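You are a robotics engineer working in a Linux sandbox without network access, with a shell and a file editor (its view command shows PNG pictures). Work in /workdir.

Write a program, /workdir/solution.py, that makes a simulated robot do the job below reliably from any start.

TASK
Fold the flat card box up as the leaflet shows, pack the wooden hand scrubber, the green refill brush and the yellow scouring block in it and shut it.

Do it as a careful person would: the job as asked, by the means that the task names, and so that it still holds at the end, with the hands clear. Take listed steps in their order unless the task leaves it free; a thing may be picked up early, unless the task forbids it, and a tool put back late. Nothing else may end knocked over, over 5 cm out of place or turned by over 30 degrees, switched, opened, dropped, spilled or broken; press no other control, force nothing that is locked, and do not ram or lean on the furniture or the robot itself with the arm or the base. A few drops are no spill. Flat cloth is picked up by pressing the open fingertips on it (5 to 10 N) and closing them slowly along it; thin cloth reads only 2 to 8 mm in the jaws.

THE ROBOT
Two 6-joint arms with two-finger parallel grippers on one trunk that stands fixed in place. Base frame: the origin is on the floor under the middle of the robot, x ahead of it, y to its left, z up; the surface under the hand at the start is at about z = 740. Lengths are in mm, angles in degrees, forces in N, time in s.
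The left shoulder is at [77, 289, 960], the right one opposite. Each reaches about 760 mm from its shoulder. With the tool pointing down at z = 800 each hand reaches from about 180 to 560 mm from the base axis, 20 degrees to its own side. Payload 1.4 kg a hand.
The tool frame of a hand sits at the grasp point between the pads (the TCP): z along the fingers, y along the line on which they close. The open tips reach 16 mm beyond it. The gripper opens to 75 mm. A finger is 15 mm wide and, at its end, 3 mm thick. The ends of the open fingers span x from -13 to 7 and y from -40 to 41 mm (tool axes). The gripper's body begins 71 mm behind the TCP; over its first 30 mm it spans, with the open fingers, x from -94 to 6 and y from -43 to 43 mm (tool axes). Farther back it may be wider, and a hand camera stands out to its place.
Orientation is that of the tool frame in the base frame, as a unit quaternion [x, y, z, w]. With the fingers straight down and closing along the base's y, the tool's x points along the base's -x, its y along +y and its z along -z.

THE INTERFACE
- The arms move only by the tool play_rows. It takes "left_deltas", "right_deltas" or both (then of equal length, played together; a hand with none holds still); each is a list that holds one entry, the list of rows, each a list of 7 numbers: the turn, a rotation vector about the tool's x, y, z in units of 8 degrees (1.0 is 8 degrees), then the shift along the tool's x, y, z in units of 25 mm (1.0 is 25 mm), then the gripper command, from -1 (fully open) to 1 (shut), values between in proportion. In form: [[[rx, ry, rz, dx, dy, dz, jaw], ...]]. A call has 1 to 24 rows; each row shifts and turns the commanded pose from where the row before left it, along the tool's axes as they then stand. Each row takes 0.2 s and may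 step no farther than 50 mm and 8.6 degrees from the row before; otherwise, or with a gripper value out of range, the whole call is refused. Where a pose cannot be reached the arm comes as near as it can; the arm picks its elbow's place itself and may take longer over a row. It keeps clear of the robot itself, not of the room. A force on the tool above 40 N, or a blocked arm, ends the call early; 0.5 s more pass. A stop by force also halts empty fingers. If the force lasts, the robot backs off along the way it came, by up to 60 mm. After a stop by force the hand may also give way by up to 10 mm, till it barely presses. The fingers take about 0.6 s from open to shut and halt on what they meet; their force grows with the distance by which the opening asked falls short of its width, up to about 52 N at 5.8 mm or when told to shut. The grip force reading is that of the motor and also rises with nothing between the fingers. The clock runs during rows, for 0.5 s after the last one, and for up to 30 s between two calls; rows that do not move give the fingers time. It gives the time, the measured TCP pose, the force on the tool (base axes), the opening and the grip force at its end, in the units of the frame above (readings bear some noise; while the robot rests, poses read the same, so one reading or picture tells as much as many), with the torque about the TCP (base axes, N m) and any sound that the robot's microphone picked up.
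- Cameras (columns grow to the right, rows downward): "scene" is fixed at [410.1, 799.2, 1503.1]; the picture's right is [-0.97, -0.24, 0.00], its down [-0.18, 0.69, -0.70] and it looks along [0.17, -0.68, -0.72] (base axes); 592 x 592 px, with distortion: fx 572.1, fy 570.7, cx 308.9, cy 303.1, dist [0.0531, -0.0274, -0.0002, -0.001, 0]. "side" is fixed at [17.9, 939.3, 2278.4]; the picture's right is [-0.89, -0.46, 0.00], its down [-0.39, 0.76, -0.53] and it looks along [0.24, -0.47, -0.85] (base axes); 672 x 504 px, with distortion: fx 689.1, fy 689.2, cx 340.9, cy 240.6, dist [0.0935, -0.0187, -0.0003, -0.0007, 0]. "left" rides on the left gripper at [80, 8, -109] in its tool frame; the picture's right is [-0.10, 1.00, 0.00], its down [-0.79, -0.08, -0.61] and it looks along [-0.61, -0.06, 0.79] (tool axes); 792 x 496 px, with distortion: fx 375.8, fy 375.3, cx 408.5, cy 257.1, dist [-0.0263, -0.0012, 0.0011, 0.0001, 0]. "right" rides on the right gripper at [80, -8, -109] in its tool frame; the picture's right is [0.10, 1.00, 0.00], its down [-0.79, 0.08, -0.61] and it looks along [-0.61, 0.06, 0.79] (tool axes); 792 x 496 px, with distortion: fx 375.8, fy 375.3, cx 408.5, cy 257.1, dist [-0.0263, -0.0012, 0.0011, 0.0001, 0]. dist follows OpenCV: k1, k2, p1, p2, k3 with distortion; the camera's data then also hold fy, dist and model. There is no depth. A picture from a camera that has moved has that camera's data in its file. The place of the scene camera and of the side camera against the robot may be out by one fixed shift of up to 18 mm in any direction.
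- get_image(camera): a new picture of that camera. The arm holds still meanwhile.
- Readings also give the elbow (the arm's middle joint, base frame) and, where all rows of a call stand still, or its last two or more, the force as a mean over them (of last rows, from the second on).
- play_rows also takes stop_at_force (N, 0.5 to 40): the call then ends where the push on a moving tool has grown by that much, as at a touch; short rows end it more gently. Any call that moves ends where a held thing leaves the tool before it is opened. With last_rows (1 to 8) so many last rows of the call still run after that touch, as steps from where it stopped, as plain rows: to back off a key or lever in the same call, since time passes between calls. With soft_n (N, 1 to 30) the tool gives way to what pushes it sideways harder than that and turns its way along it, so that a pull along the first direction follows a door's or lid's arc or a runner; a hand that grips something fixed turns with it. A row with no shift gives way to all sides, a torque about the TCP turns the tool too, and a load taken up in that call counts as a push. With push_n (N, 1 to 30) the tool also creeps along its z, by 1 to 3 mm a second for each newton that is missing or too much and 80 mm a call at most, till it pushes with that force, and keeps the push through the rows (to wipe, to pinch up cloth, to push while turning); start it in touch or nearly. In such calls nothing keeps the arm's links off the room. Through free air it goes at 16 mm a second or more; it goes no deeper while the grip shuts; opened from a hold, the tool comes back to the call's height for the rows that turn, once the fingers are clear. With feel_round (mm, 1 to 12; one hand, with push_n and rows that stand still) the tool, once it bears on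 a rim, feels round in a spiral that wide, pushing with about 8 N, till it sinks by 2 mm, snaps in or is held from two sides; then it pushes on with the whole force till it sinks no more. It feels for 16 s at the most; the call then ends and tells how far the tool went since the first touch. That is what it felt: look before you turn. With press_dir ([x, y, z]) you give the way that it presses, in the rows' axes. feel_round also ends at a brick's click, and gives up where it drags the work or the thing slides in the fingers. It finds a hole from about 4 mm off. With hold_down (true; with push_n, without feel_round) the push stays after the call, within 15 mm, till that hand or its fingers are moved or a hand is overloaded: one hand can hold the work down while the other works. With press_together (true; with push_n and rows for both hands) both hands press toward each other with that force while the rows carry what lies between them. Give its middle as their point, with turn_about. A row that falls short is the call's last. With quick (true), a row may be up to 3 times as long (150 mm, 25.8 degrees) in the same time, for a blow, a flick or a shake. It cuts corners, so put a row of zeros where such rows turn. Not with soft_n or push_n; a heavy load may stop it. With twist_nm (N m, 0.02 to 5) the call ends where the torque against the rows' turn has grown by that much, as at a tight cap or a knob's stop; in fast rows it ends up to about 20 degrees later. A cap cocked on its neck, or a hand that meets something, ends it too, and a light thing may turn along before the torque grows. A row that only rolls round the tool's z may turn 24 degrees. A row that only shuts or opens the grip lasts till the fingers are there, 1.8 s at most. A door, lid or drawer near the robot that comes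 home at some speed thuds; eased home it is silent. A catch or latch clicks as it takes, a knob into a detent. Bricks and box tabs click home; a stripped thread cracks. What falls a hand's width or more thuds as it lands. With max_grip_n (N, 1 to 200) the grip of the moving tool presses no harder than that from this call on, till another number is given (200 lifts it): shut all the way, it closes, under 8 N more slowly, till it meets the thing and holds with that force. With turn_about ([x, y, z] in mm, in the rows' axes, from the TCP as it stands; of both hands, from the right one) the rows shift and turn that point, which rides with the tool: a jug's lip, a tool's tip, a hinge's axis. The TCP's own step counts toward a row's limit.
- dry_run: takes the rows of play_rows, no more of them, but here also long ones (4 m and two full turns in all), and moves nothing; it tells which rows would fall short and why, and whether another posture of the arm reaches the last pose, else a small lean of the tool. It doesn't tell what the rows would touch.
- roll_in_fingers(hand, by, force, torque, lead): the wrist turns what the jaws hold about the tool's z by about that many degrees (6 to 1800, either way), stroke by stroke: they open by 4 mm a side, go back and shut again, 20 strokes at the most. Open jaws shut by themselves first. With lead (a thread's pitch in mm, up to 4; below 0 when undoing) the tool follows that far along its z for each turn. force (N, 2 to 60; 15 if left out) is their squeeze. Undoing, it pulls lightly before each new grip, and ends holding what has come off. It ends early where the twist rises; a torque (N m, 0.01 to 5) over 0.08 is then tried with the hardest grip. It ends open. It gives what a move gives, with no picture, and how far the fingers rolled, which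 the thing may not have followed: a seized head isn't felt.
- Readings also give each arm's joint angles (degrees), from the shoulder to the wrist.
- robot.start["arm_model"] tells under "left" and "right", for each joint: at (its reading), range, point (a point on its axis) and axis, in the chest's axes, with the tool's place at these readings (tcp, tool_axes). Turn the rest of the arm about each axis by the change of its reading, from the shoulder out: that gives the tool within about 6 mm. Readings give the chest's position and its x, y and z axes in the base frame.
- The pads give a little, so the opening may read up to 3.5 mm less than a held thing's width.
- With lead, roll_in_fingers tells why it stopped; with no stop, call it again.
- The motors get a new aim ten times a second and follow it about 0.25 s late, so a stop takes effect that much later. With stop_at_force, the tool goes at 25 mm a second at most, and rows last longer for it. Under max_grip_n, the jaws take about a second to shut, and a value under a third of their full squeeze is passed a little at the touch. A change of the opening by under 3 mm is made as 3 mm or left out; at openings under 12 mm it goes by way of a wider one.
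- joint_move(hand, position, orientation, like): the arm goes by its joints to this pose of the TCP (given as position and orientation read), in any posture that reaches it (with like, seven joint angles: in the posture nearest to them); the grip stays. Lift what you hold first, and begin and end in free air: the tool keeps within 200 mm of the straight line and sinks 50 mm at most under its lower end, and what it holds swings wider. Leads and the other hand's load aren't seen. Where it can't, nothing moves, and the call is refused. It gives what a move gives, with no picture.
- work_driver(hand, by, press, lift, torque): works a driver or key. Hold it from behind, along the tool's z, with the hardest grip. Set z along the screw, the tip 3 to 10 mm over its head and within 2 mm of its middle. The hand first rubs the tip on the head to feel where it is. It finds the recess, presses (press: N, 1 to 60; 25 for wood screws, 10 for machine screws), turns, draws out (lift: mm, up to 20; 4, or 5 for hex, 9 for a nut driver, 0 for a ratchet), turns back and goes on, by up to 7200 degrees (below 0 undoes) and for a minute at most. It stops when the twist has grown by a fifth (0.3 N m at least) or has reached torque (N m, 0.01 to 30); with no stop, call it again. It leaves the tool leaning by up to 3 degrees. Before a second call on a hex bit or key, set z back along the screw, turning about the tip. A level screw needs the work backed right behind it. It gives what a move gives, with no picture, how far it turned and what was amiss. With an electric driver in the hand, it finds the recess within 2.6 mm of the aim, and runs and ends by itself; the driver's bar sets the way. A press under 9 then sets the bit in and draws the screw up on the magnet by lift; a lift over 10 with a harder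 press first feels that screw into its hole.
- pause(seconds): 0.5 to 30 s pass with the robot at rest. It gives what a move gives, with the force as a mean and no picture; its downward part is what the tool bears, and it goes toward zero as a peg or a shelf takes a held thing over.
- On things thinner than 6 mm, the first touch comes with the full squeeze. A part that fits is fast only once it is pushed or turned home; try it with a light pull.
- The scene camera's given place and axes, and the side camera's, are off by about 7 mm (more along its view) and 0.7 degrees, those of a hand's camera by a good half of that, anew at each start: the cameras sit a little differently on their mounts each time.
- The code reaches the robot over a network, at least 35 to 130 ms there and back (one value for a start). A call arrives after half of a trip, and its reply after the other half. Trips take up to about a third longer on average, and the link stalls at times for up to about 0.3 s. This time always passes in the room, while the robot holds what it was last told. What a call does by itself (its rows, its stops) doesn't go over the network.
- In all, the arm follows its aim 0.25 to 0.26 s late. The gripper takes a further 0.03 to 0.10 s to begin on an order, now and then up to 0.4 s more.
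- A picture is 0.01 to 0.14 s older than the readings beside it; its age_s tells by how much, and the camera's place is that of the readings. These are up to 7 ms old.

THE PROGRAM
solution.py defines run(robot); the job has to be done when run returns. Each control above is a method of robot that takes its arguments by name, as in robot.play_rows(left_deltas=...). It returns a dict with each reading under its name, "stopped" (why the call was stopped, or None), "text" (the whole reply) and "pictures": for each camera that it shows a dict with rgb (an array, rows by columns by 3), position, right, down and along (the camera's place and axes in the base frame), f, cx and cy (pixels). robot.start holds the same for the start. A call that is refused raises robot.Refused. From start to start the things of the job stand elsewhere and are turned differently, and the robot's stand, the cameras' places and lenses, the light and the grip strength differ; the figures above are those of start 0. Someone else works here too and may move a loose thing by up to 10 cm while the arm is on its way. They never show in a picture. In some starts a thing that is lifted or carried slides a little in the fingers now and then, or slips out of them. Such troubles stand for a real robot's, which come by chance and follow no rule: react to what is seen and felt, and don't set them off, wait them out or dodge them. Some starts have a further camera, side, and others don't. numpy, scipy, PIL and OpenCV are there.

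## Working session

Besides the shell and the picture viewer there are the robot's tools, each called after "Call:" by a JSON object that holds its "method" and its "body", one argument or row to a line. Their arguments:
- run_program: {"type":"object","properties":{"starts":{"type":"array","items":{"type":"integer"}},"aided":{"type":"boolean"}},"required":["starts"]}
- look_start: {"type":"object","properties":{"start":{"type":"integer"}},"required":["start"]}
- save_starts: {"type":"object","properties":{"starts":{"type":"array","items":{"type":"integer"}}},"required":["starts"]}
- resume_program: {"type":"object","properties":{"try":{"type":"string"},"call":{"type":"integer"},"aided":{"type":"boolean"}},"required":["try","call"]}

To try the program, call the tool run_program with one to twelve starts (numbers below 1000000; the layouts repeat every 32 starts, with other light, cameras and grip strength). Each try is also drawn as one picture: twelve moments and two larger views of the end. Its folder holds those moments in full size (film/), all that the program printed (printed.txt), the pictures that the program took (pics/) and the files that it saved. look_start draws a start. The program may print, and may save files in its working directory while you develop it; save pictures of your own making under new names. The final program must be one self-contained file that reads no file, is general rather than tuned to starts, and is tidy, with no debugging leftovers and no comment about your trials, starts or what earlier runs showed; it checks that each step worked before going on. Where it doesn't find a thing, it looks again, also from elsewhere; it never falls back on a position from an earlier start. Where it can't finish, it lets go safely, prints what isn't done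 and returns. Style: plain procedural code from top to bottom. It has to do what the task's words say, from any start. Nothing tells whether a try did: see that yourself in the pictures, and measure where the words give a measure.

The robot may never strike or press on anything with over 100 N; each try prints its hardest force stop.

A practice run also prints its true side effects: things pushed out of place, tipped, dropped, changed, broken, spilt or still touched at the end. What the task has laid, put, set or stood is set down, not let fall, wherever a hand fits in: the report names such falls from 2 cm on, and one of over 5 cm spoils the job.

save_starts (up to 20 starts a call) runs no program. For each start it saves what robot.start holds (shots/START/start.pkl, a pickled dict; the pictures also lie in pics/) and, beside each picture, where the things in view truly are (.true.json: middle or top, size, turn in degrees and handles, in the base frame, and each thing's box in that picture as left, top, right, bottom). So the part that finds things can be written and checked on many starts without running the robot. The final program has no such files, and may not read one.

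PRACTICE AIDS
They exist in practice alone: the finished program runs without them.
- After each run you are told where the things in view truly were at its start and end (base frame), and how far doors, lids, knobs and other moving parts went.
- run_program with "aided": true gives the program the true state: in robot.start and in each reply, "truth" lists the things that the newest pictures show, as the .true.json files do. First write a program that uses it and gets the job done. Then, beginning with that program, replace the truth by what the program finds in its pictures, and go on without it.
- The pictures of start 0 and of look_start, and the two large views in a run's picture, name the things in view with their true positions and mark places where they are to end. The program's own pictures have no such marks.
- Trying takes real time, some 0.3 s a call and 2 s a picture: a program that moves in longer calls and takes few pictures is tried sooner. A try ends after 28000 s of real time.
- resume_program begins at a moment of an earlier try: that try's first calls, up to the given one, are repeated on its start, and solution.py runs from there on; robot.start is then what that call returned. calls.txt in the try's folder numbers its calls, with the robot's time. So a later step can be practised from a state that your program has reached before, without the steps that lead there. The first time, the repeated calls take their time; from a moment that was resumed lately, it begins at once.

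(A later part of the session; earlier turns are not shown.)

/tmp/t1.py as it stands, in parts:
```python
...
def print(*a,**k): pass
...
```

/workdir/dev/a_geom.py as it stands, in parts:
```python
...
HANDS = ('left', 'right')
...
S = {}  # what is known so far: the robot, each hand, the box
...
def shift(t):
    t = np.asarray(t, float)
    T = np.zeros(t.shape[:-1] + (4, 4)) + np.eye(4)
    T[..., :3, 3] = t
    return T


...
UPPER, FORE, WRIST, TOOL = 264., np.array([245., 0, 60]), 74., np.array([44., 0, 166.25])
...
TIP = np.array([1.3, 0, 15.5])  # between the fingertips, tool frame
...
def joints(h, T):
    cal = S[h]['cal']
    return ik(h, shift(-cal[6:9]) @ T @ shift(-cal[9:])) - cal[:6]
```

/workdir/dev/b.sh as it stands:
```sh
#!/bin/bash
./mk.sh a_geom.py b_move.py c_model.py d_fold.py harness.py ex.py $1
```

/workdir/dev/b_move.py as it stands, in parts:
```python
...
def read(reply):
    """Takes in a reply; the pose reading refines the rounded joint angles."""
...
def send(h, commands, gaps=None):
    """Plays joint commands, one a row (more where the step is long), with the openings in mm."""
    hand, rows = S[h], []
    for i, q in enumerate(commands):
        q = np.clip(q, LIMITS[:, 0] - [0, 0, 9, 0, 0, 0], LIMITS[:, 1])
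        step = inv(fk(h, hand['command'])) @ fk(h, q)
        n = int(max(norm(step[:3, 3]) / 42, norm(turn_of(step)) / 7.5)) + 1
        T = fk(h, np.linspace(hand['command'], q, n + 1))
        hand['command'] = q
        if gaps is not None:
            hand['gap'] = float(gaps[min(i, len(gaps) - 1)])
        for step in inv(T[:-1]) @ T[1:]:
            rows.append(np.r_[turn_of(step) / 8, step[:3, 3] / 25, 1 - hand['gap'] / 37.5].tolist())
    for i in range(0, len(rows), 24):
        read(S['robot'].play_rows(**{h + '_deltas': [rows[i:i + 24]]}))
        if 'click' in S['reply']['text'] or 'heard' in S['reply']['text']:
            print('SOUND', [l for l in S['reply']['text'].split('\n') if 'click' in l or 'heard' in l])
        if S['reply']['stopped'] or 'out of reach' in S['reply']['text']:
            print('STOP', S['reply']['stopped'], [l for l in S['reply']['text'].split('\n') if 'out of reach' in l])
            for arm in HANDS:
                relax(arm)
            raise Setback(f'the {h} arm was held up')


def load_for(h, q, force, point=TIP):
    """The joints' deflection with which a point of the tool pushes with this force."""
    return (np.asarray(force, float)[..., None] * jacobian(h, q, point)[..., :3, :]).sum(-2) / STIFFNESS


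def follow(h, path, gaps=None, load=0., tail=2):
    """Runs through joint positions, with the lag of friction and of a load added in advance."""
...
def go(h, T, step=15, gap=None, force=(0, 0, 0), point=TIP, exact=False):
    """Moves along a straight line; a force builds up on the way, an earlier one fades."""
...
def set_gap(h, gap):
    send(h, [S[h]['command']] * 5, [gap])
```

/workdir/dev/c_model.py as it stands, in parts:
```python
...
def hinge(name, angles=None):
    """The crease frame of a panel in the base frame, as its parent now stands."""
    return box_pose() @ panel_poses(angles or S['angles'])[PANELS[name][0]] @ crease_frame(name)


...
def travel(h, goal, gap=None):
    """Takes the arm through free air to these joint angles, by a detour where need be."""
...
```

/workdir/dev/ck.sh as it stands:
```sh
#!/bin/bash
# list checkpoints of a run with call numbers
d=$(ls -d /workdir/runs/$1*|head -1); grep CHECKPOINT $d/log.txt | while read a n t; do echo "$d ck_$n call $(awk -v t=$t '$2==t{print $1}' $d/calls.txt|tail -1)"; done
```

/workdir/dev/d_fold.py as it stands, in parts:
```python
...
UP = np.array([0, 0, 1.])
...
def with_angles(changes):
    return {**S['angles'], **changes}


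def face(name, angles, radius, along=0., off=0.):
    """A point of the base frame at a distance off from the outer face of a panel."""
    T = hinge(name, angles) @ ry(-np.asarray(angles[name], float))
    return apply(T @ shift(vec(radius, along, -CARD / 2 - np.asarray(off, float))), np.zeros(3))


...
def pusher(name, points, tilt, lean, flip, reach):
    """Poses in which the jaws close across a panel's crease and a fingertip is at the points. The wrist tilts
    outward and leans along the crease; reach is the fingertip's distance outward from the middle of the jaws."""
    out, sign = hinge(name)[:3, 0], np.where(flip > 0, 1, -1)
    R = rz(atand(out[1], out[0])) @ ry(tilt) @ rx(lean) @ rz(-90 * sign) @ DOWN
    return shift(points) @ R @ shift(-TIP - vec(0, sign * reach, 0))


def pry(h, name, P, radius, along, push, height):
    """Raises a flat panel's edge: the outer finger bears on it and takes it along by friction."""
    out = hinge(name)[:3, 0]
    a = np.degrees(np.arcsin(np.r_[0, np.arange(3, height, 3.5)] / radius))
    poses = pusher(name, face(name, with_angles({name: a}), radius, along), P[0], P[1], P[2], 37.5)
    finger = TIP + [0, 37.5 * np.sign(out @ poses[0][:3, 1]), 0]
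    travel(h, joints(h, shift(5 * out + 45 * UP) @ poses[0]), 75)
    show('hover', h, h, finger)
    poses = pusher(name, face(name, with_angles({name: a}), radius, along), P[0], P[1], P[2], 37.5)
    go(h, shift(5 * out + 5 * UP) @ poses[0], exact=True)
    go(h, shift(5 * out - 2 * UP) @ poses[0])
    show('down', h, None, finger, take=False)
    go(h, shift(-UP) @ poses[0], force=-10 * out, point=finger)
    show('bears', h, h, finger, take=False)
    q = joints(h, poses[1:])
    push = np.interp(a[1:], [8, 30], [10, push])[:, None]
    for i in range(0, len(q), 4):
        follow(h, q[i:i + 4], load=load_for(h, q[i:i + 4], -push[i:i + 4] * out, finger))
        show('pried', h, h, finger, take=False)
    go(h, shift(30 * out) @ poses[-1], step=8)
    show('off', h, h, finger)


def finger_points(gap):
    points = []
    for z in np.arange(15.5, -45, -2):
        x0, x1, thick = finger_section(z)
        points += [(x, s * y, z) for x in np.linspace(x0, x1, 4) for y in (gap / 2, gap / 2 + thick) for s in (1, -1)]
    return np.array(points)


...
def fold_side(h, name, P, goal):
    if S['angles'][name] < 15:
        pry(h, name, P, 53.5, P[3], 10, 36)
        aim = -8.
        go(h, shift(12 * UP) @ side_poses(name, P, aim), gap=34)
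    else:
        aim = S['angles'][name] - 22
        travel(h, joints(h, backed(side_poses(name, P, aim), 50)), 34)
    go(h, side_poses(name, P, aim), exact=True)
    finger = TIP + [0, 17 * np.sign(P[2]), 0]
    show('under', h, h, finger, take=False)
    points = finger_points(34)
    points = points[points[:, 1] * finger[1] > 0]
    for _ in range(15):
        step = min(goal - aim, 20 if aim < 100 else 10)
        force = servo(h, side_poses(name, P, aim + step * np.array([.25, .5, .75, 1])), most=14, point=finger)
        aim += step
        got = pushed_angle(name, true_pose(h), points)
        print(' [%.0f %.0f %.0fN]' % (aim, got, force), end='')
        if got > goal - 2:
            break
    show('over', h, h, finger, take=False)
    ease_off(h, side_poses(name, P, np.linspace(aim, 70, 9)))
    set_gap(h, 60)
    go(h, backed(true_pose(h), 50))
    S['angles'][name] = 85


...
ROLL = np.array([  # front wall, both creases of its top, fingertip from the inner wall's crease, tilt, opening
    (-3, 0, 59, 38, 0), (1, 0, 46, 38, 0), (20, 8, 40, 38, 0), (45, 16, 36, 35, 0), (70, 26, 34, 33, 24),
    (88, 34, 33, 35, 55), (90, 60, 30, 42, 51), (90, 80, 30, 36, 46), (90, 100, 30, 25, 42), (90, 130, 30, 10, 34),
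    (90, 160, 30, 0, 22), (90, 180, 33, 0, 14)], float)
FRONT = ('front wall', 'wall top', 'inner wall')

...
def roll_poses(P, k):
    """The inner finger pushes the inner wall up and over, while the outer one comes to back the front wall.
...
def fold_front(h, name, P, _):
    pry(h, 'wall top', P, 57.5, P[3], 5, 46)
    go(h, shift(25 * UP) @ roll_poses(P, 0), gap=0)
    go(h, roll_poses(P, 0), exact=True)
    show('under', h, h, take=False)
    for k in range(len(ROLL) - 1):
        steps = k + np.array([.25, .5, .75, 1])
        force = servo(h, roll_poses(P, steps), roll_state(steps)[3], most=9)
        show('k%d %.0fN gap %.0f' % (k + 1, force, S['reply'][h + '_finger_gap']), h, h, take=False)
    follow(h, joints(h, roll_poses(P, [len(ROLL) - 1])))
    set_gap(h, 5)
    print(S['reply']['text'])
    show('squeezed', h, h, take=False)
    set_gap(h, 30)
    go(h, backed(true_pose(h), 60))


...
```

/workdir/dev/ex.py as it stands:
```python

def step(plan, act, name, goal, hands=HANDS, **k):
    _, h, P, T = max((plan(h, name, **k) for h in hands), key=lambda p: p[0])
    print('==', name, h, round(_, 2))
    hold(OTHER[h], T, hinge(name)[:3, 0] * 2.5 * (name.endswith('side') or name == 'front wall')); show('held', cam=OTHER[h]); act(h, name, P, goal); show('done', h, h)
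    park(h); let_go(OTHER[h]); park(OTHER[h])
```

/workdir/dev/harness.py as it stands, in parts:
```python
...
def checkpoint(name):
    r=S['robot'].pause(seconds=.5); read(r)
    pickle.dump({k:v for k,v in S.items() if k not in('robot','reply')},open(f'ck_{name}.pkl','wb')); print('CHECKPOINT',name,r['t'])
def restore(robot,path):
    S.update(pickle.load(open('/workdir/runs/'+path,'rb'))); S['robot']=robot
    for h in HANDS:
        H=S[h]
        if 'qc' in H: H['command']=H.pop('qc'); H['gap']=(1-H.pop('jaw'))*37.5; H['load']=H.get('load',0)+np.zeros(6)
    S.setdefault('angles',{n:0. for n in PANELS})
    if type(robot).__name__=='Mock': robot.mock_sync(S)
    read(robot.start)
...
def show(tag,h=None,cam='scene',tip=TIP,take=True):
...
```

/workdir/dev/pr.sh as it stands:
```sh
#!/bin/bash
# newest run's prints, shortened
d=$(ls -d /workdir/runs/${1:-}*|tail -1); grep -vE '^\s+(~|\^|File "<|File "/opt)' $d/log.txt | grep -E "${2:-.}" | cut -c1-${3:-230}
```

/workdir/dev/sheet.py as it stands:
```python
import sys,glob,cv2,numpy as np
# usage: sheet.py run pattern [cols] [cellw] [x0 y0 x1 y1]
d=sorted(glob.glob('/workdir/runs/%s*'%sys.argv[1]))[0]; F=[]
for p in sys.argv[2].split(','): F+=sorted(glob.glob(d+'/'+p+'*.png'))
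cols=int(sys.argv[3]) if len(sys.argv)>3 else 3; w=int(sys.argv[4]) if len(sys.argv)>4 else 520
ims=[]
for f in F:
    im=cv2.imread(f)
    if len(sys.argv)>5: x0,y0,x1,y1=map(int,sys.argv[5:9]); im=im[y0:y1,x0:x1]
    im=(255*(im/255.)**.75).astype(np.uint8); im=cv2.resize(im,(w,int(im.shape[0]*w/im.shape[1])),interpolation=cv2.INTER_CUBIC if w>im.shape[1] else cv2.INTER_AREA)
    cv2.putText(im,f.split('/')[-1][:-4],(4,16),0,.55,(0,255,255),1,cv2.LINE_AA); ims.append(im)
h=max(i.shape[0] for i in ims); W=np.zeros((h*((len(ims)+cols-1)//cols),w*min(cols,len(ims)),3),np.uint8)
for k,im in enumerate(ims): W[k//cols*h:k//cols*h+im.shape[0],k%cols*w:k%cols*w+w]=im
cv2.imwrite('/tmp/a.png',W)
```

```bash
cd /workdir/dev; ./pr.sh 031 '^[^lrc]|carr' 200 | sed 's/LS=.*RB=[0-9]*//'; ./ck.sh 031
```

```text
carry left left side [-0. -0.  1.] -0.0
gap 2.0
carried box [412, 134, 742] -12.0 t0  MOVED
CHECKPOINT turned 709.5
hold left [-11.  19.  52.   1.  54.] -0.21
front wall right [ 8.  0. -0.  0.] -0.0
== front wall right -0.21
felt 26.0 1 [-5.3, 5.9, 25.2]
held box [412, 134, 741] -12.0 t0 
hover box [412, 133, 741] -12.0 t0  tip [  -3.7 -189.6   44.1] F [-2.8 -3.9  0.4]
down tip [  -1.3 -192.3   -1.1] F [-0.4  0.3  5.9]
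bears box [413, 133, 741] -12.0 t0  tip [  -3.4 -189.8   -1.4] F [ -4.8 -17.3   2.1]
pried box [413, 133, 741] -12.0 t0  FW=3 WT=2 IW=2 tip [  -2.3 -189.2    9.5] F [ 0.3 -9.9 -2.7]
pried box [413, 133, 741] -12.0 t0  FW=7 WT=5 IW=5 tip [  -1.9 -185.3   23.5] F [-0.  -7.1 -2. ]
pried box [413, 133, 741] -12.0 t0  FW=11 WT=11 IW=10 tip [  -2.4 -179.2   39.1] F [ -1.7 -10.8   0.9]
pried box [413, 133, 741] -12.0 t0  FW=12 WT=14 IW=13 tip [  -1.8 -175.    45.6] F [-0.5 -8.8 -0.7]
off box [413, 133, 741] -12.0 t0  tip [  -2.6 -193.6   44. ] F [ 3.8  4.  -1.8]
under box [413, 132, 741] -12.0 t0  tip [   0.3 -195.4    3.4] F [-0.9 -0.8 -2.9]
k1 2N gap 0 box [413, 132, 741] -12.0 t0  tip [   1.7 -181.9    4.7] F [ 0.4  1.4 -3.2]
k2 3N gap 0 box [414, 132, 741] -12.0 t0  tip [  -3.7 -173.    35.2] F [ 1.6  0.3 -1.8]
k3 2N gap 0 box [414, 131, 741] -12.0 t0  tip [  -0.7 -139.9   72. ] F [-2.6 -3.6  0.6]
k4 4N gap 24 box [414, 131, 741] -12.0 t0  tip [   0.6 -104.9   85.9] F [-2.5 -1.7  0. ]
k5 3N gap 55 box [414, 131, 741] -12.0 t0  tip [  0.3 -83.8  75.1] F [ 1.1  0.  -0.8]
k6 1N gap 52 box [414, 131, 741] -12.0 t0  tip [ -0.1 -66.2  61.8] F [0.1 0.4 1.6]
k7 3N gap 46 box [414, 130, 741] -12.0 t0  tip [  1.4 -61.8  55.2] F [-4.  -3.8  0.8]
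k8 3N gap 43 box [414, 130, 741] -12.0 t0  tip [  0.5 -61.5  47.9] F [-0.7 -1.5  1.4]
k9 2N gap 33 box [414, 130, 741] -12.0 t0  tip [ -0.1 -61.6  35.6] F [1.8 2.3 1.2]
k10 31N gap 22 box [414, 130, 741] -12.0 t0  tip [ -1.  -67.4  29.8] F [-4.3 -7.9 -0.2]
k11 10N gap 13 box [414, 129, 741] -12.0 t0  tip [  1.2 -75.3  19.2] F [ 4.2  7.7 -1.8]
t: 782.9
squeezed box [415, 129, 741] -12.0 t0  tip [ -2.6 -74.2  17.2] F [ 3.9  7.1 -0.7]
done box [415, 129, 741] -12.0 t0  MOVED tip [ -6.8 -71.9  75.8] F [-1.1 -0.7 -1.3]
front box [415, 128, 742] -12.0 t0 
CHECKPOINT front 800.5
/workdir/runs/031_start12 ck_turned call 404
/workdir/runs/031_start12 ck_front call 482
```

```bash
cd /workdir/dev; python3 - <<'E'
s=open('d_fold.py').read()
old=s[s.index("def pry(h"):s.index("def finger_points")]
new='''def pry(h, name, P, edge, pushes):
    """Raises a flat panel's edge along these points: the outer finger bears on it and takes it along by friction."""
    out = hinge(name)[:3, 0]
    poses = pusher(name, edge, P[0], P[1], P[2], 37.5)
    finger = TIP + [0, 37.5 * np.sign(out @ poses[0][:3, 1]), 0]
    travel(h, joints(h, shift(5 * out + 45 * UP) @ poses[0]), 75)
    go(h, shift(5 * out + 5 * UP) @ poses[0], exact=True)
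    go(h, shift(5 * out - 2 * UP) @ poses[0])
    go(h, shift(-UP) @ poses[0], force=-pushes[0] * out, point=finger)
    show('bears', h, None, finger, take=False)
    q = joints(h, poses[1:])
    follow(h, q, load=load_for(h, q, -pushes[1:, None] * out, finger))
    show('pried', h, h, finger, take=False)
    go(h, shift(30 * out) @ poses[-1], step=8)
    show('off', h, h, finger)


'''
s=s.replace(old,new)
s=s.replace("""        pry(h, name, P, 53.5, P[3], 10, 36)
""","""        pry(h, name, P, face(name, with_angles({name: np.linspace(0, 40, 11)}), 53.5, P[3]), np.full(11, 10.))
""")
s=s.replace("""    pry(h, 'wall top', P, 57.5, P[3], 5, 46)
""","""    a = np.linspace(0, 26, 25)
    pry(h, name, P, face('inner wall', with_angles(dict.fromkeys(FRONT, a)), 50.7, P[3]), np.interp(a, [2, 10, 26], [10, 5.5, 3.5]))
""")
open('d_fold.py','w').write(s)
E
sed -i "s/ \* (name.endswith('side') or name == 'front wall')/ * name.endswith('side')/" ex.py
cat > e15.py <<'E'


def run(robot):
    restore(robot, '031_start12/ck_turned.pkl')
    step(plan_front, fold_front, 'front wall', 0, ['right'])
    show('front'); checkpoint('front')
E
./b.sh e15.py; python3 mock.py 12 2>&1 | cut -c1-150 | tail -1
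```

```text
calls 46 rows 282
```

Call:
{"method": "resume_program", "body": {
  "try": "031_start12",
  "call": 404,
  "aided": true
}}

```text
start 12: the program crashed; ended at 773 s after 52 calls; force stops 0; side effects: order box is still touched; order box front is still touched; order box inner is still touched; picture: runs/032_start12/film.png
truly, at the start (base frame, mm): flat card box middle [370.0, 119.0, 741.0], turned -96.0 degrees; wooden hand scrubber middle [410.0, -338.0, 754.0], turned 14.0 degrees; flat card box inside top [372.0, 119.0, 743.0], turned -96.0 degrees; green refill brush middle [397.0, -254.0, 754.0], turned -170.0 degrees; yellow scouring block middle [379.0, -171.0, 754.0], turned 7.0 degrees; flat card box right front ear middle [255.0, 7.0, 741.0], turned to -0.0 degrees (shut 90.0, open 0.0); flat card box front wall middle [267.0, 130.0, 741.0], turned to -0.0 degrees (shut 90.0, open 0.0); flat card box right side middle [357.0, -3.0, 741.0], turned to 0.0 degrees (shut 90.0, open 0.0); flat card box wall top middle [237.0, 133.0, 741.0], turned to -0.0 degrees (shut 90.0, open 0.0); flat card box inner wall middle [208.0, 136.0, 741.0], turned to -0.0 degrees (shut 90.0, open 0.0); flat card box right back ear middle [459.0, -14.0, 741.0], turned to 0.0 degrees (shut 90.0, open 0.0); grey order tray middle [395.0, -254.0, 746.0], turned 10.0 degrees; flat card box left front ear middle [281.0, 252.0, 741.0], turned to -0.0 degrees (shut 90.0, open 0.0); flat card box back wall middle [473.0, 108.0, 741.0], turned to -0.0 degrees (shut 90.0, open 0.0); flat card box left side middle [383.0, 242.0, 741.0], turned to 0.0 degrees (shut 90.0, open 0.0); flat card box left back ear middle [485.0, 231.0, 741.0],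 turned to 0.0 degrees (shut 90.0, open 0.0)
truly, at the end (base frame, mm): flat card box middle [414.0, 133.0, 741.0], turned -12.0 degrees; wooden hand scrubber middle [410.0, -338.0, 754.0], turned 14.0 degrees; flat card box inside top [414.0, 135.0, 743.0], turned -12.0 degrees; green refill brush middle [397.0, -254.0, 754.0], turned -170.0 degrees; yellow scouring block middle [379.0, -171.0, 754.0], turned 7.0 degrees; flat card box wall top middle [398.0, 62.0, 796.0], turned to 67.7 degrees (shut 90.0, open 0.0); flat card box inner wall middle [403.0, 83.0, 778.0], turned to 66.9 degrees (shut 90.0, open 0.0); flat card box front wall middle [398.0, 58.0, 768.0], turned to 90.6 degrees (shut 90.0, open 0.0); flat card box back wall middle [436.0, 234.0, 742.0], turned to 0.0 degrees (shut 90.0, open 0.0); flat card box left back ear middle [362.0, 219.0, 769.0], turned to 89.9 degrees (shut 90.0, open 0.0); flat card box left front ear middle [332.0, 78.0, 769.0], turned to 93.5 degrees (shut 90.0, open 0.0); flat card box right front ear middle [466.0, 49.0, 769.0], turned to 93.5 degrees (shut 90.0, open 0.0); flat card box right back ear middle [497.0, 191.0, 769.0], turned to 87.0 degrees (shut 90.0, open 0.0); flat card box left side middle [318.0, 154.0, 768.0], turned to 87.1 degrees (shut 90.0, open 0.0); flat card box right side middle [510.0, 112.0, 768.0], turned to 87.1 degrees (shut 90.0, open 0.0); flat card box lid middle [457.0, 330.0, 742.0], turned to -0.0 degrees (shut 90.0, open 0.0)
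truly, parts that move: flat card box right front ear turns from 90 (shut) to 0 (open) degrees: -0 at the start, -0 to 98.4 on the way, 93.5 at the end; flat card box front wall turns from 90 (shut) to 0 (open) degrees: -0 at the start, -0 to 90.9 on the way, 90.6 at the end; flat card box right side turns from 90 (shut) to 0 (open) degrees: 0 at the start, 0 to 87.1 on the way, 87.1 at the end; flat card box wall top turns from 90 (shut) to 0 (open) degrees: -0 at the start, -0 to 67.7 on the way, 67.7 at the end; flat card box inner wall turns from 90 (shut) to 0 (open) degrees: -0 at the start, -0 to 67.2 on the way, 66.9 at the end; flat card box right back ear turns from 90 (shut) to 0 (open) degrees: 0 at the start, 0 to 87.1 on the way, 87 at the end; flat card box left front ear turns from 90 (shut) to 0 (open) degrees: -0 at the start, -0 to 100.7 on the way, 93.5 at the end; flat card box back wall turns from 90 (shut) to 0 (open) degrees: -0 at the start, -0.5 to -0 on the way, 0 at the end
Traceback (most recent call last):
  File "solution.py", line 865, in run
    step(plan_front, fold_front, 'front wall', 0, ['right'])
    ~~~~^^^^^^^^^^^^^^^^^^^^^^^^^^^^^^^^^^^^^^^^^^^^^^^^^^^^
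  File "solution.py", line 858, in step
    hold(OTHER[h], T, hinge(name)[:3, 0] * 2.5 * name.endswith('side')); show('held', cam=OTHER[h]); act(h, name, P, goal); show('done', h, h)
                                                                                                     ~~~^^^^^^^^^^^^^^^^^^
  File "solution.py", line 772, in fold_front
    force = servo(h, roll_poses(P, steps), roll_state(steps)[3], most=9)
  File "solution.py", line 280, in servo
    follow(h, path, gaps, S[h]['load'], tail=1)
    ~~~~~~^^^^^^^^^^^^^^^^^^^^^^^^^^^^^^^^^^^^^
  File "solution.py", line 247, in follow
    send(h, commands + commands[-1:] * tail, gaps)
    ~~~~^^^^^^^^^^^^^^^^^^^^^^^^^^^^^^^^^^^^^^^^^^
  File "solution.py", line 229, in send
    raise Setback(f'the {h} arm was held up')
<run_path>.Setback: the right arm was held up
```

```bash
cd /workdir/dev; ./pr.sh 032 '^[^lrc]|carr' 200 | sed 's/LS=.*RB=[0-9]*//'; ./ck.sh 032
```

```text
hold left [-11.  19.  52.   1.  54.] -0.21
front wall right [ 8.  0. -0.  0.] -0.0
== front wall right -0.21
felt 26.0 1 [-3.1, 2.7, 28.5]
held box [412, 134, 741] -12.0 t0 
bears tip [  -2.9 -188.9   -1.3] F [ -2.7 -15.8   2.8]
pried box [413, 134, 741] -12.0 t0  FW=44 WT=11 IW=10 tip [  -0.7 -139.2   84.6] F [-3.9 -9.2  2.2]
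off box [413, 134, 741] -12.0 t0  FW=18 tip [   0.5 -170.5   75.9] F [4.1 4.2 0.1]
under box [413, 133, 741] -12.0 t0  FW=18 tip [   1.2 -194.8    4. ] F [-1.8 -0.6 -2.4]
k1 3N gap 0 box [413, 133, 741] -12.0 t0  FW=18 tip [  -4.2 -185.8    2.7] F [ 2.1  1.9 -3. ]
k2 2N gap 0 box [413, 133, 741] -12.0 t0  FW=25 WT=1 IW=1 tip [   0.9 -171.3   38.1] F [-0.8 -1.4 -1.9]
k3 1N gap 0 box [413, 133, 741] -12.0 t0  FW=45 WT=7 IW=6 tip [   0.2 -141.3   73.2] F [-0.1 -2.9  0.3]
k4 2N gap 24 box [413, 133, 741] -12.0 t0  FW=75 WT=7 IW=6 tip [  -1.  -105.1   86.3] F [-3.6 -5.   0.8]
k5 2N gap 54 box [413, 133, 741] -12.0 t0  FW=90 WT=12 IW=10 tip [ -2.5 -86.1  73.8] F [-2.9 -6.4  1.7]
k6 3N gap 51 box [414, 133, 741] -12.0 t0  FW=91 WT=34 IW=13 tip [ -0.9 -67.3  62.4] F [-1.  -4.3  5.1]
k7 5N gap 45 box [414, 133, 741] -12.0 t0  FW=91 WT=51 IW=12 tip [ -1.2 -59.6  58.2] F [-3.3 -6.8  4.8]
k8 3N gap 43 box [414, 133, 741] -12.0 t0  FW=91 WT=68 IW=12 tip [ -0.4 -56.9  52.1] F [ 0.1 -1.8  6.7]
k9 5N gap 35 box [414, 133, 741] -12.0 t0  FW=91 WT=63 IW=41 tip [  0.7 -60.3  47.2] F [ 1.7 -1.1 12.4]
STOP stopped in row 5 (right hand): the held thing left the tool; the commanded pose is now the measured one []
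```

```bash
cd /workdir/dev; ls ../runs/032_start12/; python3 sheet.py 032 s05,s07,s08,s10,s11,s12 3 520; cp /tmp/a.png /tmp/b.png; python3 - <<'E'
import cv2
im=cv2.imread('/workdir/runs/032_start12/film.png'); a=cv2.imread('/tmp/b.png'); e=im[600:1000]; e=cv2.resize(e,(a.shape[1],int(400*a.shape[1]/1280)))
import numpy as np; cv2.imwrite('/tmp/a.png',np.vstack([a,e]))
E
```

```text
calls.txt
film
film.png
log.txt
pics
printed.txt
s00_held.png
s01_pried.png
s02_off.png
s03_under.png
s04_k1_3N_gap_0.png
s05_k2_2N_gap_0.png
s06_k3_1N_gap_0.png
s07_k4_2N_gap_24.png
s08_k5_2N_gap_54.png
s09_k6_3N_gap_51.png
s10_k7_5N_gap_45.png
s11_k8_3N_gap_43.png
s12_k9_5N_gap_35.png
solution.py
```

View /tmp/a.png

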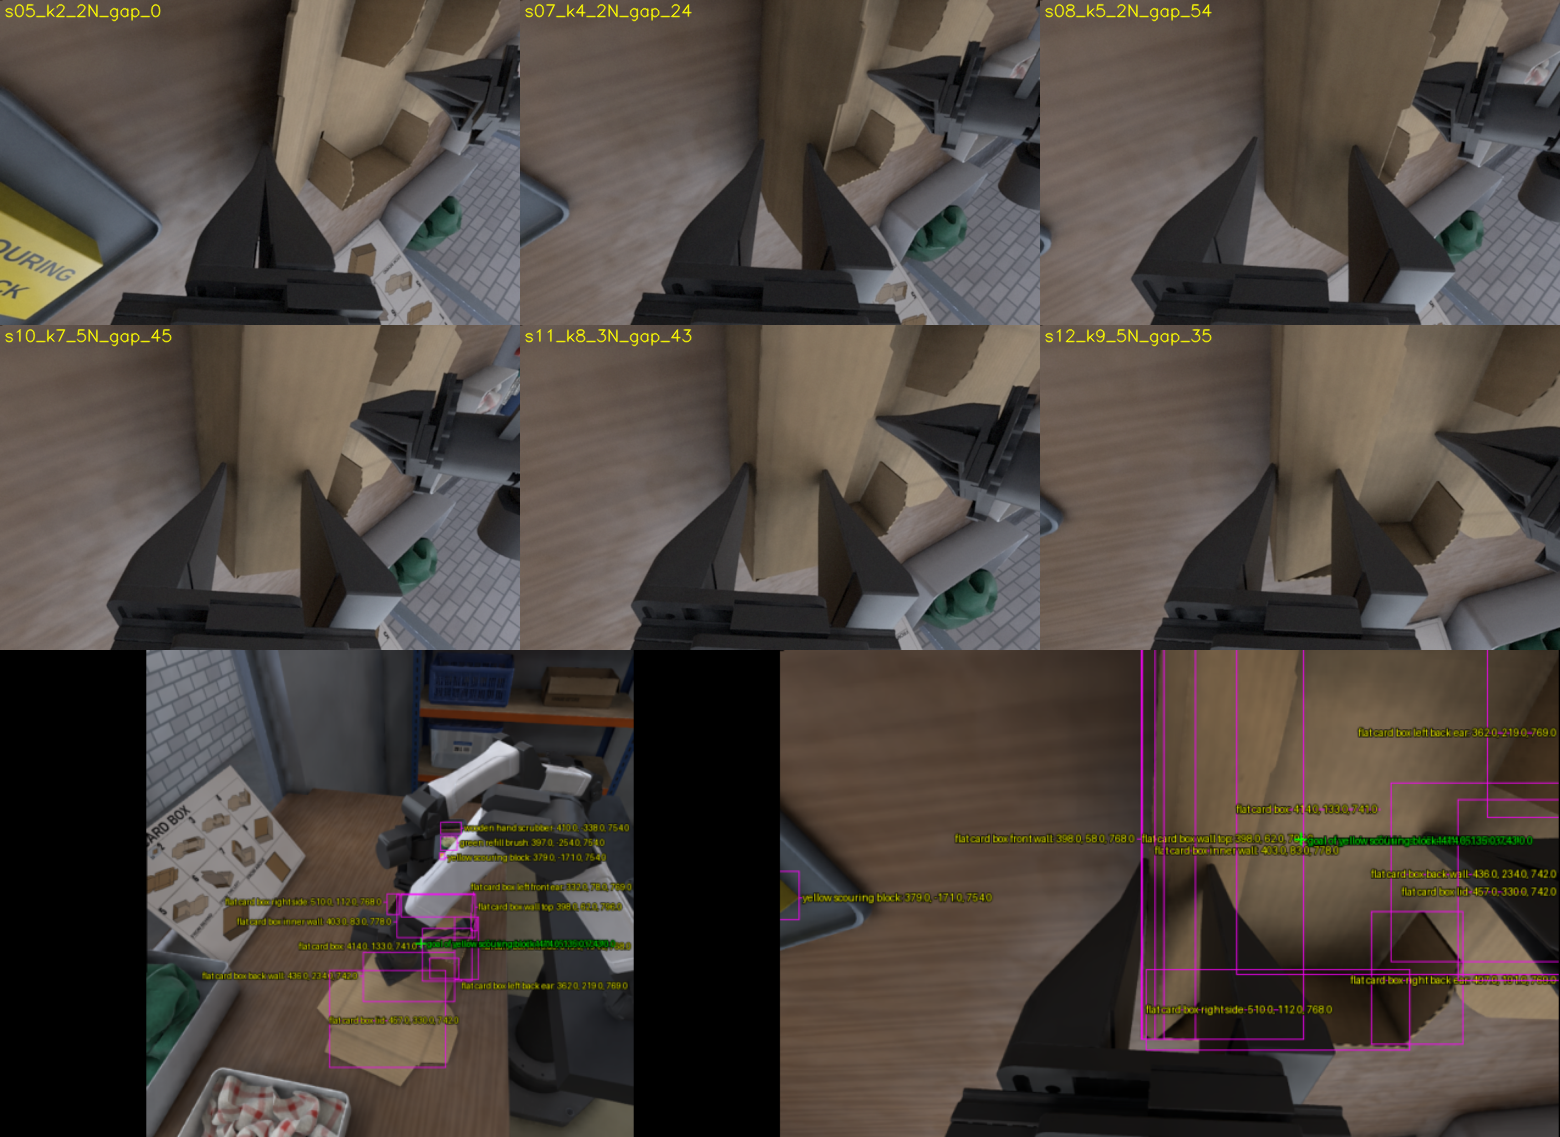

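```bash
cd /workdir/dev
python3 - <<'E'
s=open('b_move.py').read()
s=s.replace("""        if S['reply']['stopped'] or 'out of reach'""","""        if 'held thing' in (S['reply']['stopped'] or ''):
            print('LEFT TOOL', [S['reply'][a + '_wrist_force'] for a in HANDS])
            hand['command'] = hand['q'].copy()
            return send(h, commands[-1:] * 2)
        if S['reply']['stopped'] or 'out of reach'""")
open('b_move.py','w').write(s)
E
./b.sh e15.py; python3 mock.py 12 2>&1 | cut -c1-150 | tail -1
```

```text
calls 46 rows 282
```

Call:
{"method": "resume_program", "body": {
  "try": "031_start12",
  "call": 404,
  "aided": true
}}

```text
start 12: the program ran to its end; ended at 802 s after 73 calls; force stops 0; side effects: none; picture: runs/033_start12/film.png
truly, at the start (base frame, mm): flat card box middle [370.0, 119.0, 741.0], turned -96.0 degrees; wooden hand scrubber middle [410.0, -338.0, 754.0], turned 14.0 degrees; flat card box inside top [372.0, 119.0, 743.0], turned -96.0 degrees; green refill brush middle [397.0, -254.0, 754.0], turned -170.0 degrees; yellow scouring block middle [379.0, -171.0, 754.0], turned 7.0 degrees; flat card box right front ear middle [255.0, 7.0, 741.0], turned to -0.0 degrees (shut 90.0, open 0.0); flat card box front wall middle [267.0, 130.0, 741.0], turned to -0.0 degrees (shut 90.0, open 0.0); flat card box right side middle [357.0, -3.0, 741.0], turned to 0.0 degrees (shut 90.0, open 0.0); flat card box wall top middle [237.0, 133.0, 741.0], turned to -0.0 degrees (shut 90.0, open 0.0); flat card box inner wall middle [208.0, 136.0, 741.0], turned to -0.0 degrees (shut 90.0, open 0.0); flat card box right back ear middle [459.0, -14.0, 741.0], turned to 0.0 degrees (shut 90.0, open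 0.0); grey order tray middle [395.0, -254.0, 746.0], turned 10.0 degrees; flat card box left front ear middle [281.0, 252.0, 741.0], turned to -0.0 degrees (shut 90.0, open 0.0); flat card box back wall middle [473.0, 108.0, 741.0], turned to -0.0 degrees (shut 90.0, open 0.0); flat card box left side middle [383.0, 242.0, 741.0], turned to 0.0 degrees (shut 90.0, open 0.0); flat card box left back ear middle [485.0, 231.0, 741.0], turned to 0.0 degrees (shut 90.0, open 0.0)
truly, at the end (base frame, mm): flat card box middle [414.0, 133.0, 742.0], turned -12.0 degrees; wooden hand scrubber middle [410.0, -338.0, 754.0], turned 14.0 degrees; flat card box inside top [415.0, 134.0, 743.0], turned -12.0 degrees; green refill brush middle [397.0, -254.0, 754.0], turned -170.0 degrees; yellow scouring block middle [379.0, -171.0, 754.0], turned 7.0 degrees; flat card box left lid wing middle [349.0, 356.0, 742.0], turned to 0.0 degrees (shut 90.0, open 0.0); flat card box lid flap middle [477.0, 420.0, 741.0], turned to 0.0 degrees (shut 90.0, open 0.0); grey order tray middle [395.0, -254.0, 746.0], turned 10.0 degrees; flat card box lid middle [457.0, 329.0, 742.0], turned to -0.0 degrees (shut 90.0, open 0.0); flat card box left back ear middle [364.0, 219.0, 769.0], turned to 89.9 degrees (shut 90.0, open 0.0); flat card box back wall middle [436.0, 233.0, 742.0], turned to 0.0 degrees (shut 90.0, open 0.0); flat card box left side middle [319.0, 153.0, 768.0], turned to 88.3 degrees (shut 90.0, open 0.0); tea towel middle [591.0, 582.0, 760.0], its own corners [[704.0, 507.0, 769.0], [704.0, 656.0, 745.0], [490.0, 656.0, 745.0], [482.0, 511.0, 764.0]], 25% lying open; flat card box right lid wing middle [568.0, 308.0, 742.0], turned to 0.4 degrees (shut 90.0, open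 0.0); flat card box right back ear middle [498.0, 191.0, 770.0], turned to 87.0 degrees (shut 90.0, open 0.0); white towel tub middle [593.0, 580.0, 765.0], turned -90.0 degrees
truly, parts that move: flat card box right front ear turns from 90 (shut) to 0 (open) degrees: -0 at the start, -0 to 98.8 on the way, 84.2 at the end; flat card box front wall turns from 90 (shut) to 0 (open) degrees: -0 at the start, -0 to 91 on the way, 52.2 at the end; flat card box right side turns from 90 (shut) to 0 (open) degrees: 0 at the start, 0 to 89 on the way, 85.8 at the end; flat card box wall top turns from 90 (shut) to 0 (open) degrees: -0 at the start, -0.4 to 87.6 on the way, 48.5 at the end; flat card box inner wall turns from 90 (shut) to 0 (open) degrees: -0 at the start, -0.1 to 78.9 on the way, 43.7 at the end; flat card box right back ear turns from 90 (shut) to 0 (open) degrees: 0 at the start, 0 to 87.1 on the way, 87 at the end; flat card box left front ear turns from 90 (shut) to 0 (open) degrees: -0 at the start, -0 to 101.4 on the way, 86 at the end; flat card box back wall turns from 90 (shut) to 0 (open) degrees: -0 at the start, -0.3 to -0 on the way, 0 at the end
```

```bash
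cd /workdir/dev; ./pr.sh 033 '^[^lrc]|carr|force' 200 | sed 's/LS=.*RB=[0-9]*//'; ./ck.sh 033
```

```text
hold left [-11.  19.  52.   1.  54.] -0.21
front wall right [ 8.  0. -0.  0.] -0.0
== front wall right -0.21
felt 26.0 0.99 [-3.8, 2.7, 27.8]
held box [412, 134, 741] -12.0 t0 
bears tip [  -1.9 -189.1   -1.4] F [ -4.2 -16.7   2.9]
pried box [413, 134, 741] -12.0 t0  FW=41 WT=12 IW=11 tip [  -0.6 -142.8   85.7] F [ -4.1 -10.9   2.6]
off box [413, 134, 741] -12.0 t0  FW=15 tip [  -2.5 -169.7   76.7] F [ 4.   4.8 -0.3]
under box [413, 133, 741] -12.0 t0  FW=15 tip [   0.2 -195.2    4. ] F [-1.2  1.5 -1.7]
k1 3N gap 0 box [413, 133, 741] -12.0 t0  FW=15 tip [  -4.4 -185.8    1.3] F [ 2.8  2.3 -2.4]
k2 2N gap 0 box [413, 133, 741] -12.0 t0  FW=24 WT=2 IW=1 tip [   0.8 -171.6   36.9] F [-0.6 -2.8 -2. ]
k3 3N gap 0 box [413, 133, 741] -12.0 t0  FW=45 WT=8 IW=7 tip [   0.1 -139.6   74.6] F [-2.7 -6.8  1.5]
k4 2N gap 24 box [413, 133, 741] -12.0 t0  FW=76 WT=7 IW=6 tip [  -0.2 -103.5   86.7] F [ 0.2 -1.   0.9]
k5 2N gap 54 box [413, 133, 741] -12.0 t0  FW=90 WT=11 IW=9 tip [ -2.9 -87.   73.3] F [-3.8 -7.   3.3]
k6 2N gap 51 box [413, 133, 741] -12.0 t0  FW=91 WT=34 IW=13 tip [ -0.9 -67.8  62.2] F [-0.5 -4.4  4.8]
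k7 3N gap 45 box [414, 133, 741] -12.0 t0  FW=91 WT=53 IW=12 tip [ -0.7 -58.7  57.1] F [-4.6 -6.4  3.5]
k8 3N gap 43 box [414, 133, 741] -12.0 t0  FW=91 WT=67 IW=12 tip [  1.2 -57.5  52.1] F [ 1.3 -1.3  8.1]
k9 7N gap 34 box [414, 133, 741] -12.0 t0  FW=91 WT=64 IW=36 tip [ -0.6 -59.3  49.1] F [-1.7 -4.2 10.1]
k10 14N gap 23 box [414, 133, 741] -12.0 t0  FW=91 WT=68 IW=59 tip [ -0.4 -64.7  46. ] F [ 1.1 -1.2 12.5]
k11 10N gap 15 box [414, 133, 741] -12.0 t0  FW=89 WT=87 IW=76 tip [ -0.1 -69.4  33.2] F [ 0.2 -1.4 15.8]
t: 783.6
left_wrist_force: [-2.7, 3.0, 27.8]
left_mean force: [-2.77, 3.3, 28.02]
left_gripper_force: 39.1
right_wrist_force: [-3.2, -5.2, 3.3]
right_mean force: [-3.77, -5.92, 4.17]
right_gripper_force: 51.0
squeezed box [414, 133, 741] -12.0 t0  FW=90 WT=85 IW=79 tip [ -0.1 -69.7  32.3] F [-2.  -5.8  3.3]
done box [414, 133, 741] -12.0 t0  FW=52 WT=49 IW=44 MOVED tip [ -2.2 -69.5  88.1] F [-1.6 -2.3 -1.6]
front box [414, 133, 742] -12.0 t0 
CHECKPOINT front 801.8
/workdir/runs/033_start12 ck_front call 477
```

```bash
cd /workdir/dev; grep -E "^right_|sound|Sound" ../runs/033_start12/log.txt; python3 sheet.py 033 s13,s14,s15,s16 2 780
```

```text
right_position: [395.9, 70.7, 789.7]
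right_orientation: [0.096, 0.995, 0.013, 0.018]
right_wrist_force: [-3.2, -5.2, 3.3]
right_mean force: [-3.77, -5.92, 4.17]
right_wrist_torque: [0.75, -0.05, -0.14]
right_finger_gap: 14.8
right_gripper_force: 51.0
right_joint angles: [43.9, 67.3, 0.0, 43.4, 66.8, 90.6, 54.8]
right_elbow: [249.9, -117.1, 1062.0]
```

View /tmp/a.png

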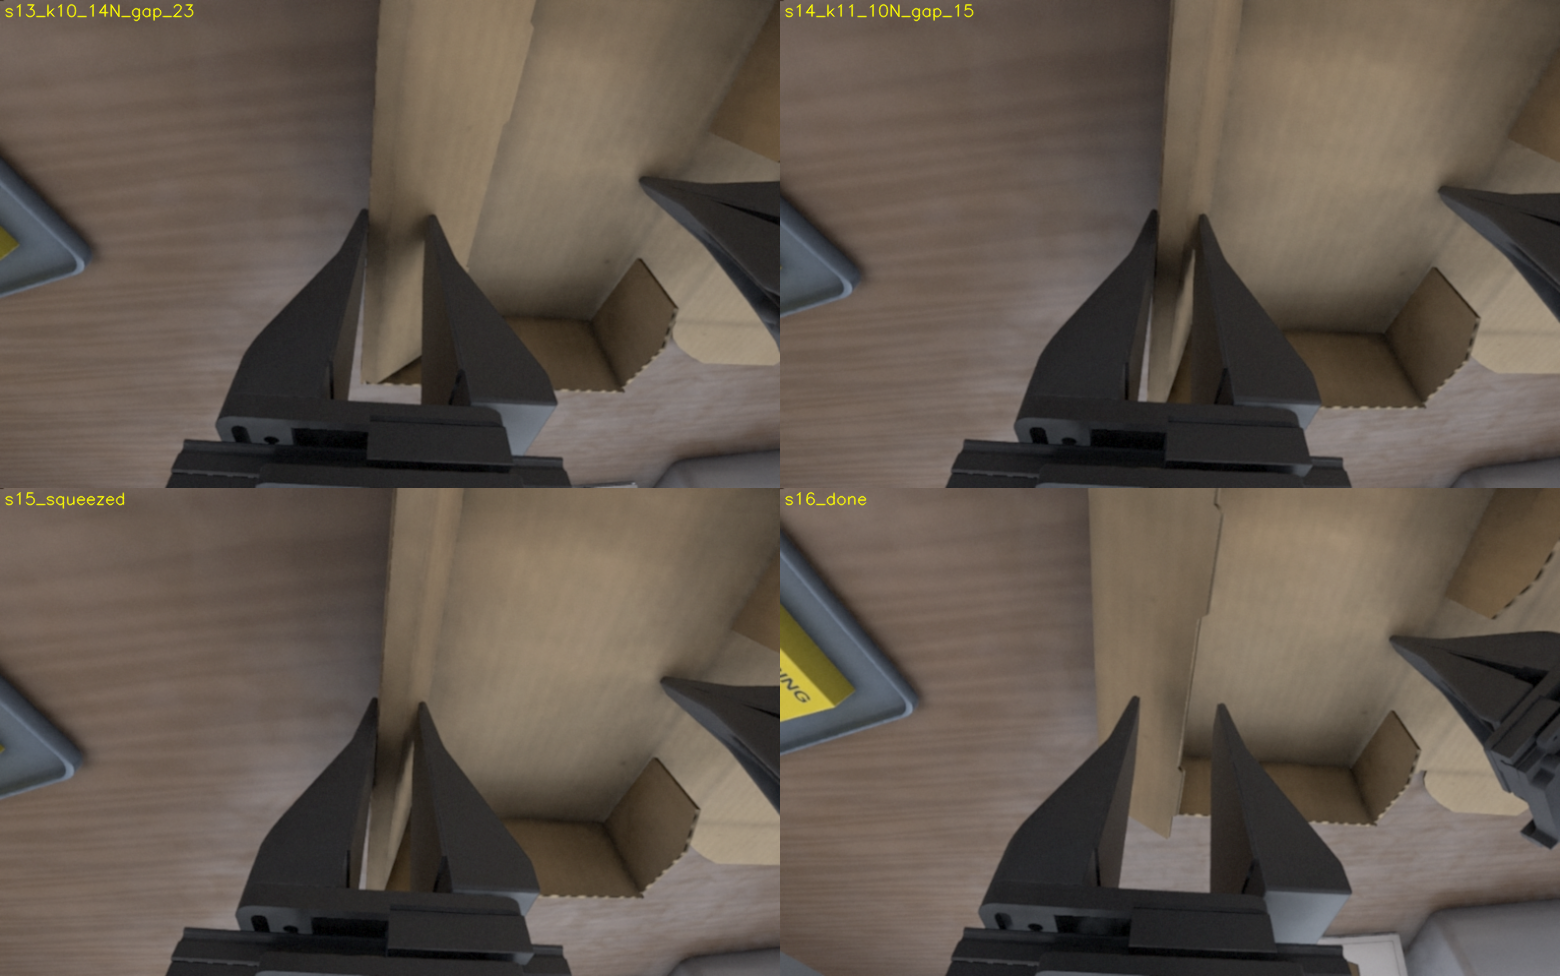

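```bash
cd /workdir/dev; grep squeezed ../runs/033_start12/log.txt; python3 - <<'E'
s=open('d_fold.py').read()
old=s[s.index("    (-3, 0, 59, 38, 0)"):s.index("FRONT = (")]
new='''    (-3, 0, 59, 38, 0), (1, 0, 48, 38, 0), (20, 4, 44, 38, 0), (45, 14, 42, 35, 0), (75, 14, 40, 33, 24),
    (90, 24, 40, 35, 55), (90, 55, 40, 42, 62), (90, 80, 41, 36, 60), (90, 105, 42, 25, 54), (90, 130, 43, 10, 43),
    (90, 155, 44, 0, 28), (90, 170, 45, 0, 18)], float)
'''
s=s.replace(old,new)
s=s.replace("""    follow(h, joints(h, roll_poses(P, [len(ROLL) - 1])))
    set_gap(h, 5)
    print(S['reply']['text'])
    show('squeezed', h, h, take=False)
""","""    follow(h, joints(h, roll_poses(P, [len(ROLL) - 1])))
    set_gap(h, 0)
    show('squeezed gap %.1f' % S['reply'][h + '_finger_gap'], h, h, take=False)
""")
open('d_fold.py','w').write(s)
E
./b.sh e15.py; python3 mock.py 12 2>&1 | cut -c1-150 | tail -1
```

```text
squeezed box [414, 133, 741] -12.0 t0 LS=89 RS=89 LF=90 RF=90 LB=90 RB=87 FW=90 WT=85 IW=79 tip [ -0.1 -69.7  32.3] F [-2.  -5.8  3.3]
calls 46 rows 285
```

Call:
{"method": "resume_program", "body": {
  "try": "031_start12",
  "call": 404,
  "aided": true
}}

```text
start 12: the program ran to its end; ended at 803 s after 74 calls; force stops 0; side effects: none; picture: runs/034_start12/film.png
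truly, at the start (base frame, mm): flat card box middle [370.0, 119.0, 741.0], turned -96.0 degrees; wooden hand scrubber middle [410.0, -338.0, 754.0], turned 14.0 degrees; flat card box inside top [372.0, 119.0, 743.0], turned -96.0 degrees; green refill brush middle [397.0, -254.0, 754.0], turned -170.0 degrees; yellow scouring block middle [379.0, -171.0, 754.0], turned 7.0 degrees; flat card box right front ear middle [255.0, 7.0, 741.0], turned to -0.0 degrees (shut 90.0, open 0.0); flat card box front wall middle [267.0, 130.0, 741.0], turned to -0.0 degrees (shut 90.0, open 0.0); flat card box right side middle [357.0, -3.0, 741.0], turned to 0.0 degrees (shut 90.0, open 0.0); flat card box wall top middle [237.0, 133.0, 741.0], turned to -0.0 degrees (shut 90.0, open 0.0); flat card box inner wall middle [208.0, 136.0, 741.0], turned to -0.0 degrees (shut 90.0, open 0.0); flat card box right back ear middle [459.0, -14.0, 741.0], turned to 0.0 degrees (shut 90.0, open 0.0); grey order tray middle [395.0, -254.0, 746.0], turned 10.0 degrees; flat card box left front ear middle [281.0, 252.0, 741.0], turned to -0.0 degrees (shut 90.0, open 0.0); flat card box back wall middle [473.0, 108.0, 741.0], turned to -0.0 degrees (shut 90.0, open 0.0); flat card box left side middle [383.0, 242.0, 741.0], turned to 0.0 degrees (shut 90.0, open 0.0); flat card box left back ear middle [485.0, 231.0, 741.0], turned to 0.0 degrees (shut 90.0, open 0.0)
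truly, at the end (base frame, mm): flat card box middle [413.0, 132.0, 742.0], turned -12.0 degrees; wooden hand scrubber middle [410.0, -338.0, 754.0], turned 14.0 degrees; flat card box inside top [414.0, 134.0, 743.0], turned -12.0 degrees; green refill brush middle [397.0, -254.0, 754.0], turned -170.0 degrees; yellow scouring block middle [379.0, -171.0, 754.0], turned 7.0 degrees; flat card box left lid wing middle [347.0, 356.0, 742.0], turned to 0.0 degrees (shut 90.0, open 0.0); flat card box lid flap middle [476.0, 420.0, 741.0], turned to 0.0 degrees (shut 90.0, open 0.0); grey order tray middle [395.0, -254.0, 746.0], turned 10.0 degrees; flat card box lid middle [456.0, 329.0, 742.0], turned to -0.0 degrees (shut 90.0, open 0.0); flat card box left back ear middle [362.0, 219.0, 770.0], turned to 89.9 degrees (shut 90.0, open 0.0); flat card box back wall middle [435.0, 233.0, 742.0], turned to 0.0 degrees (shut 90.0, open 0.0); flat card box left side middle [318.0, 153.0, 768.0], turned to 86.9 degrees (shut 90.0, open 0.0); flat card box right lid wing middle [567.0, 308.0, 742.0], turned to 0.4 degrees (shut 90.0, open 0.0); tea towel middle [591.0, 582.0, 760.0], its own corners [[704.0, 507.0, 769.0], [704.0, 656.0, 745.0], [490.0, 656.0, 745.0], [482.0, 511.0, 764.0]], 25% lying open; flat card box right back ear middle [497.0, 191.0, 770.0], turned to 87.0 degrees (shut 90.0, open 0.0); white towel tub middle [593.0, 580.0, 765.0], turned -90.0 degrees
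truly, parts that move: flat card box right front ear turns from 90 (shut) to 0 (open) degrees: -0 at the start, -0 to 84.1 on the way, 84 at the end; flat card box front wall turns from 90 (shut) to 0 (open) degrees: -0 at the start, -0 to 3.2 on the way, 3.1 at the end; flat card box right side turns from 90 (shut) to 0 (open) degrees: 0 at the start, 0 to 85.6 on the way, 85.6 at the end; flat card box wall top turns from 90 (shut) to 0 (open) degrees: -0 at the start, -1.2 to -0 on the way, -1.2 at the end; flat card box inner wall turns from 90 (shut) to 0 (open) degrees: -0 at the start, -0.9 to -0 on the way, -0.9 at the end; flat card box right back ear turns from 90 (shut) to 0 (open) degrees: 0 at the start, 0 to 87.1 on the way, 87 at the end; flat card box left front ear turns from 90 (shut) to 0 (open) degrees: -0 at the start, -0 to 85 on the way, 85 at the end; flat card box back wall turns from 90 (shut) to 0 (open) degrees: -0 at the start, -0.3 to -0 on the way, 0 at the end
```

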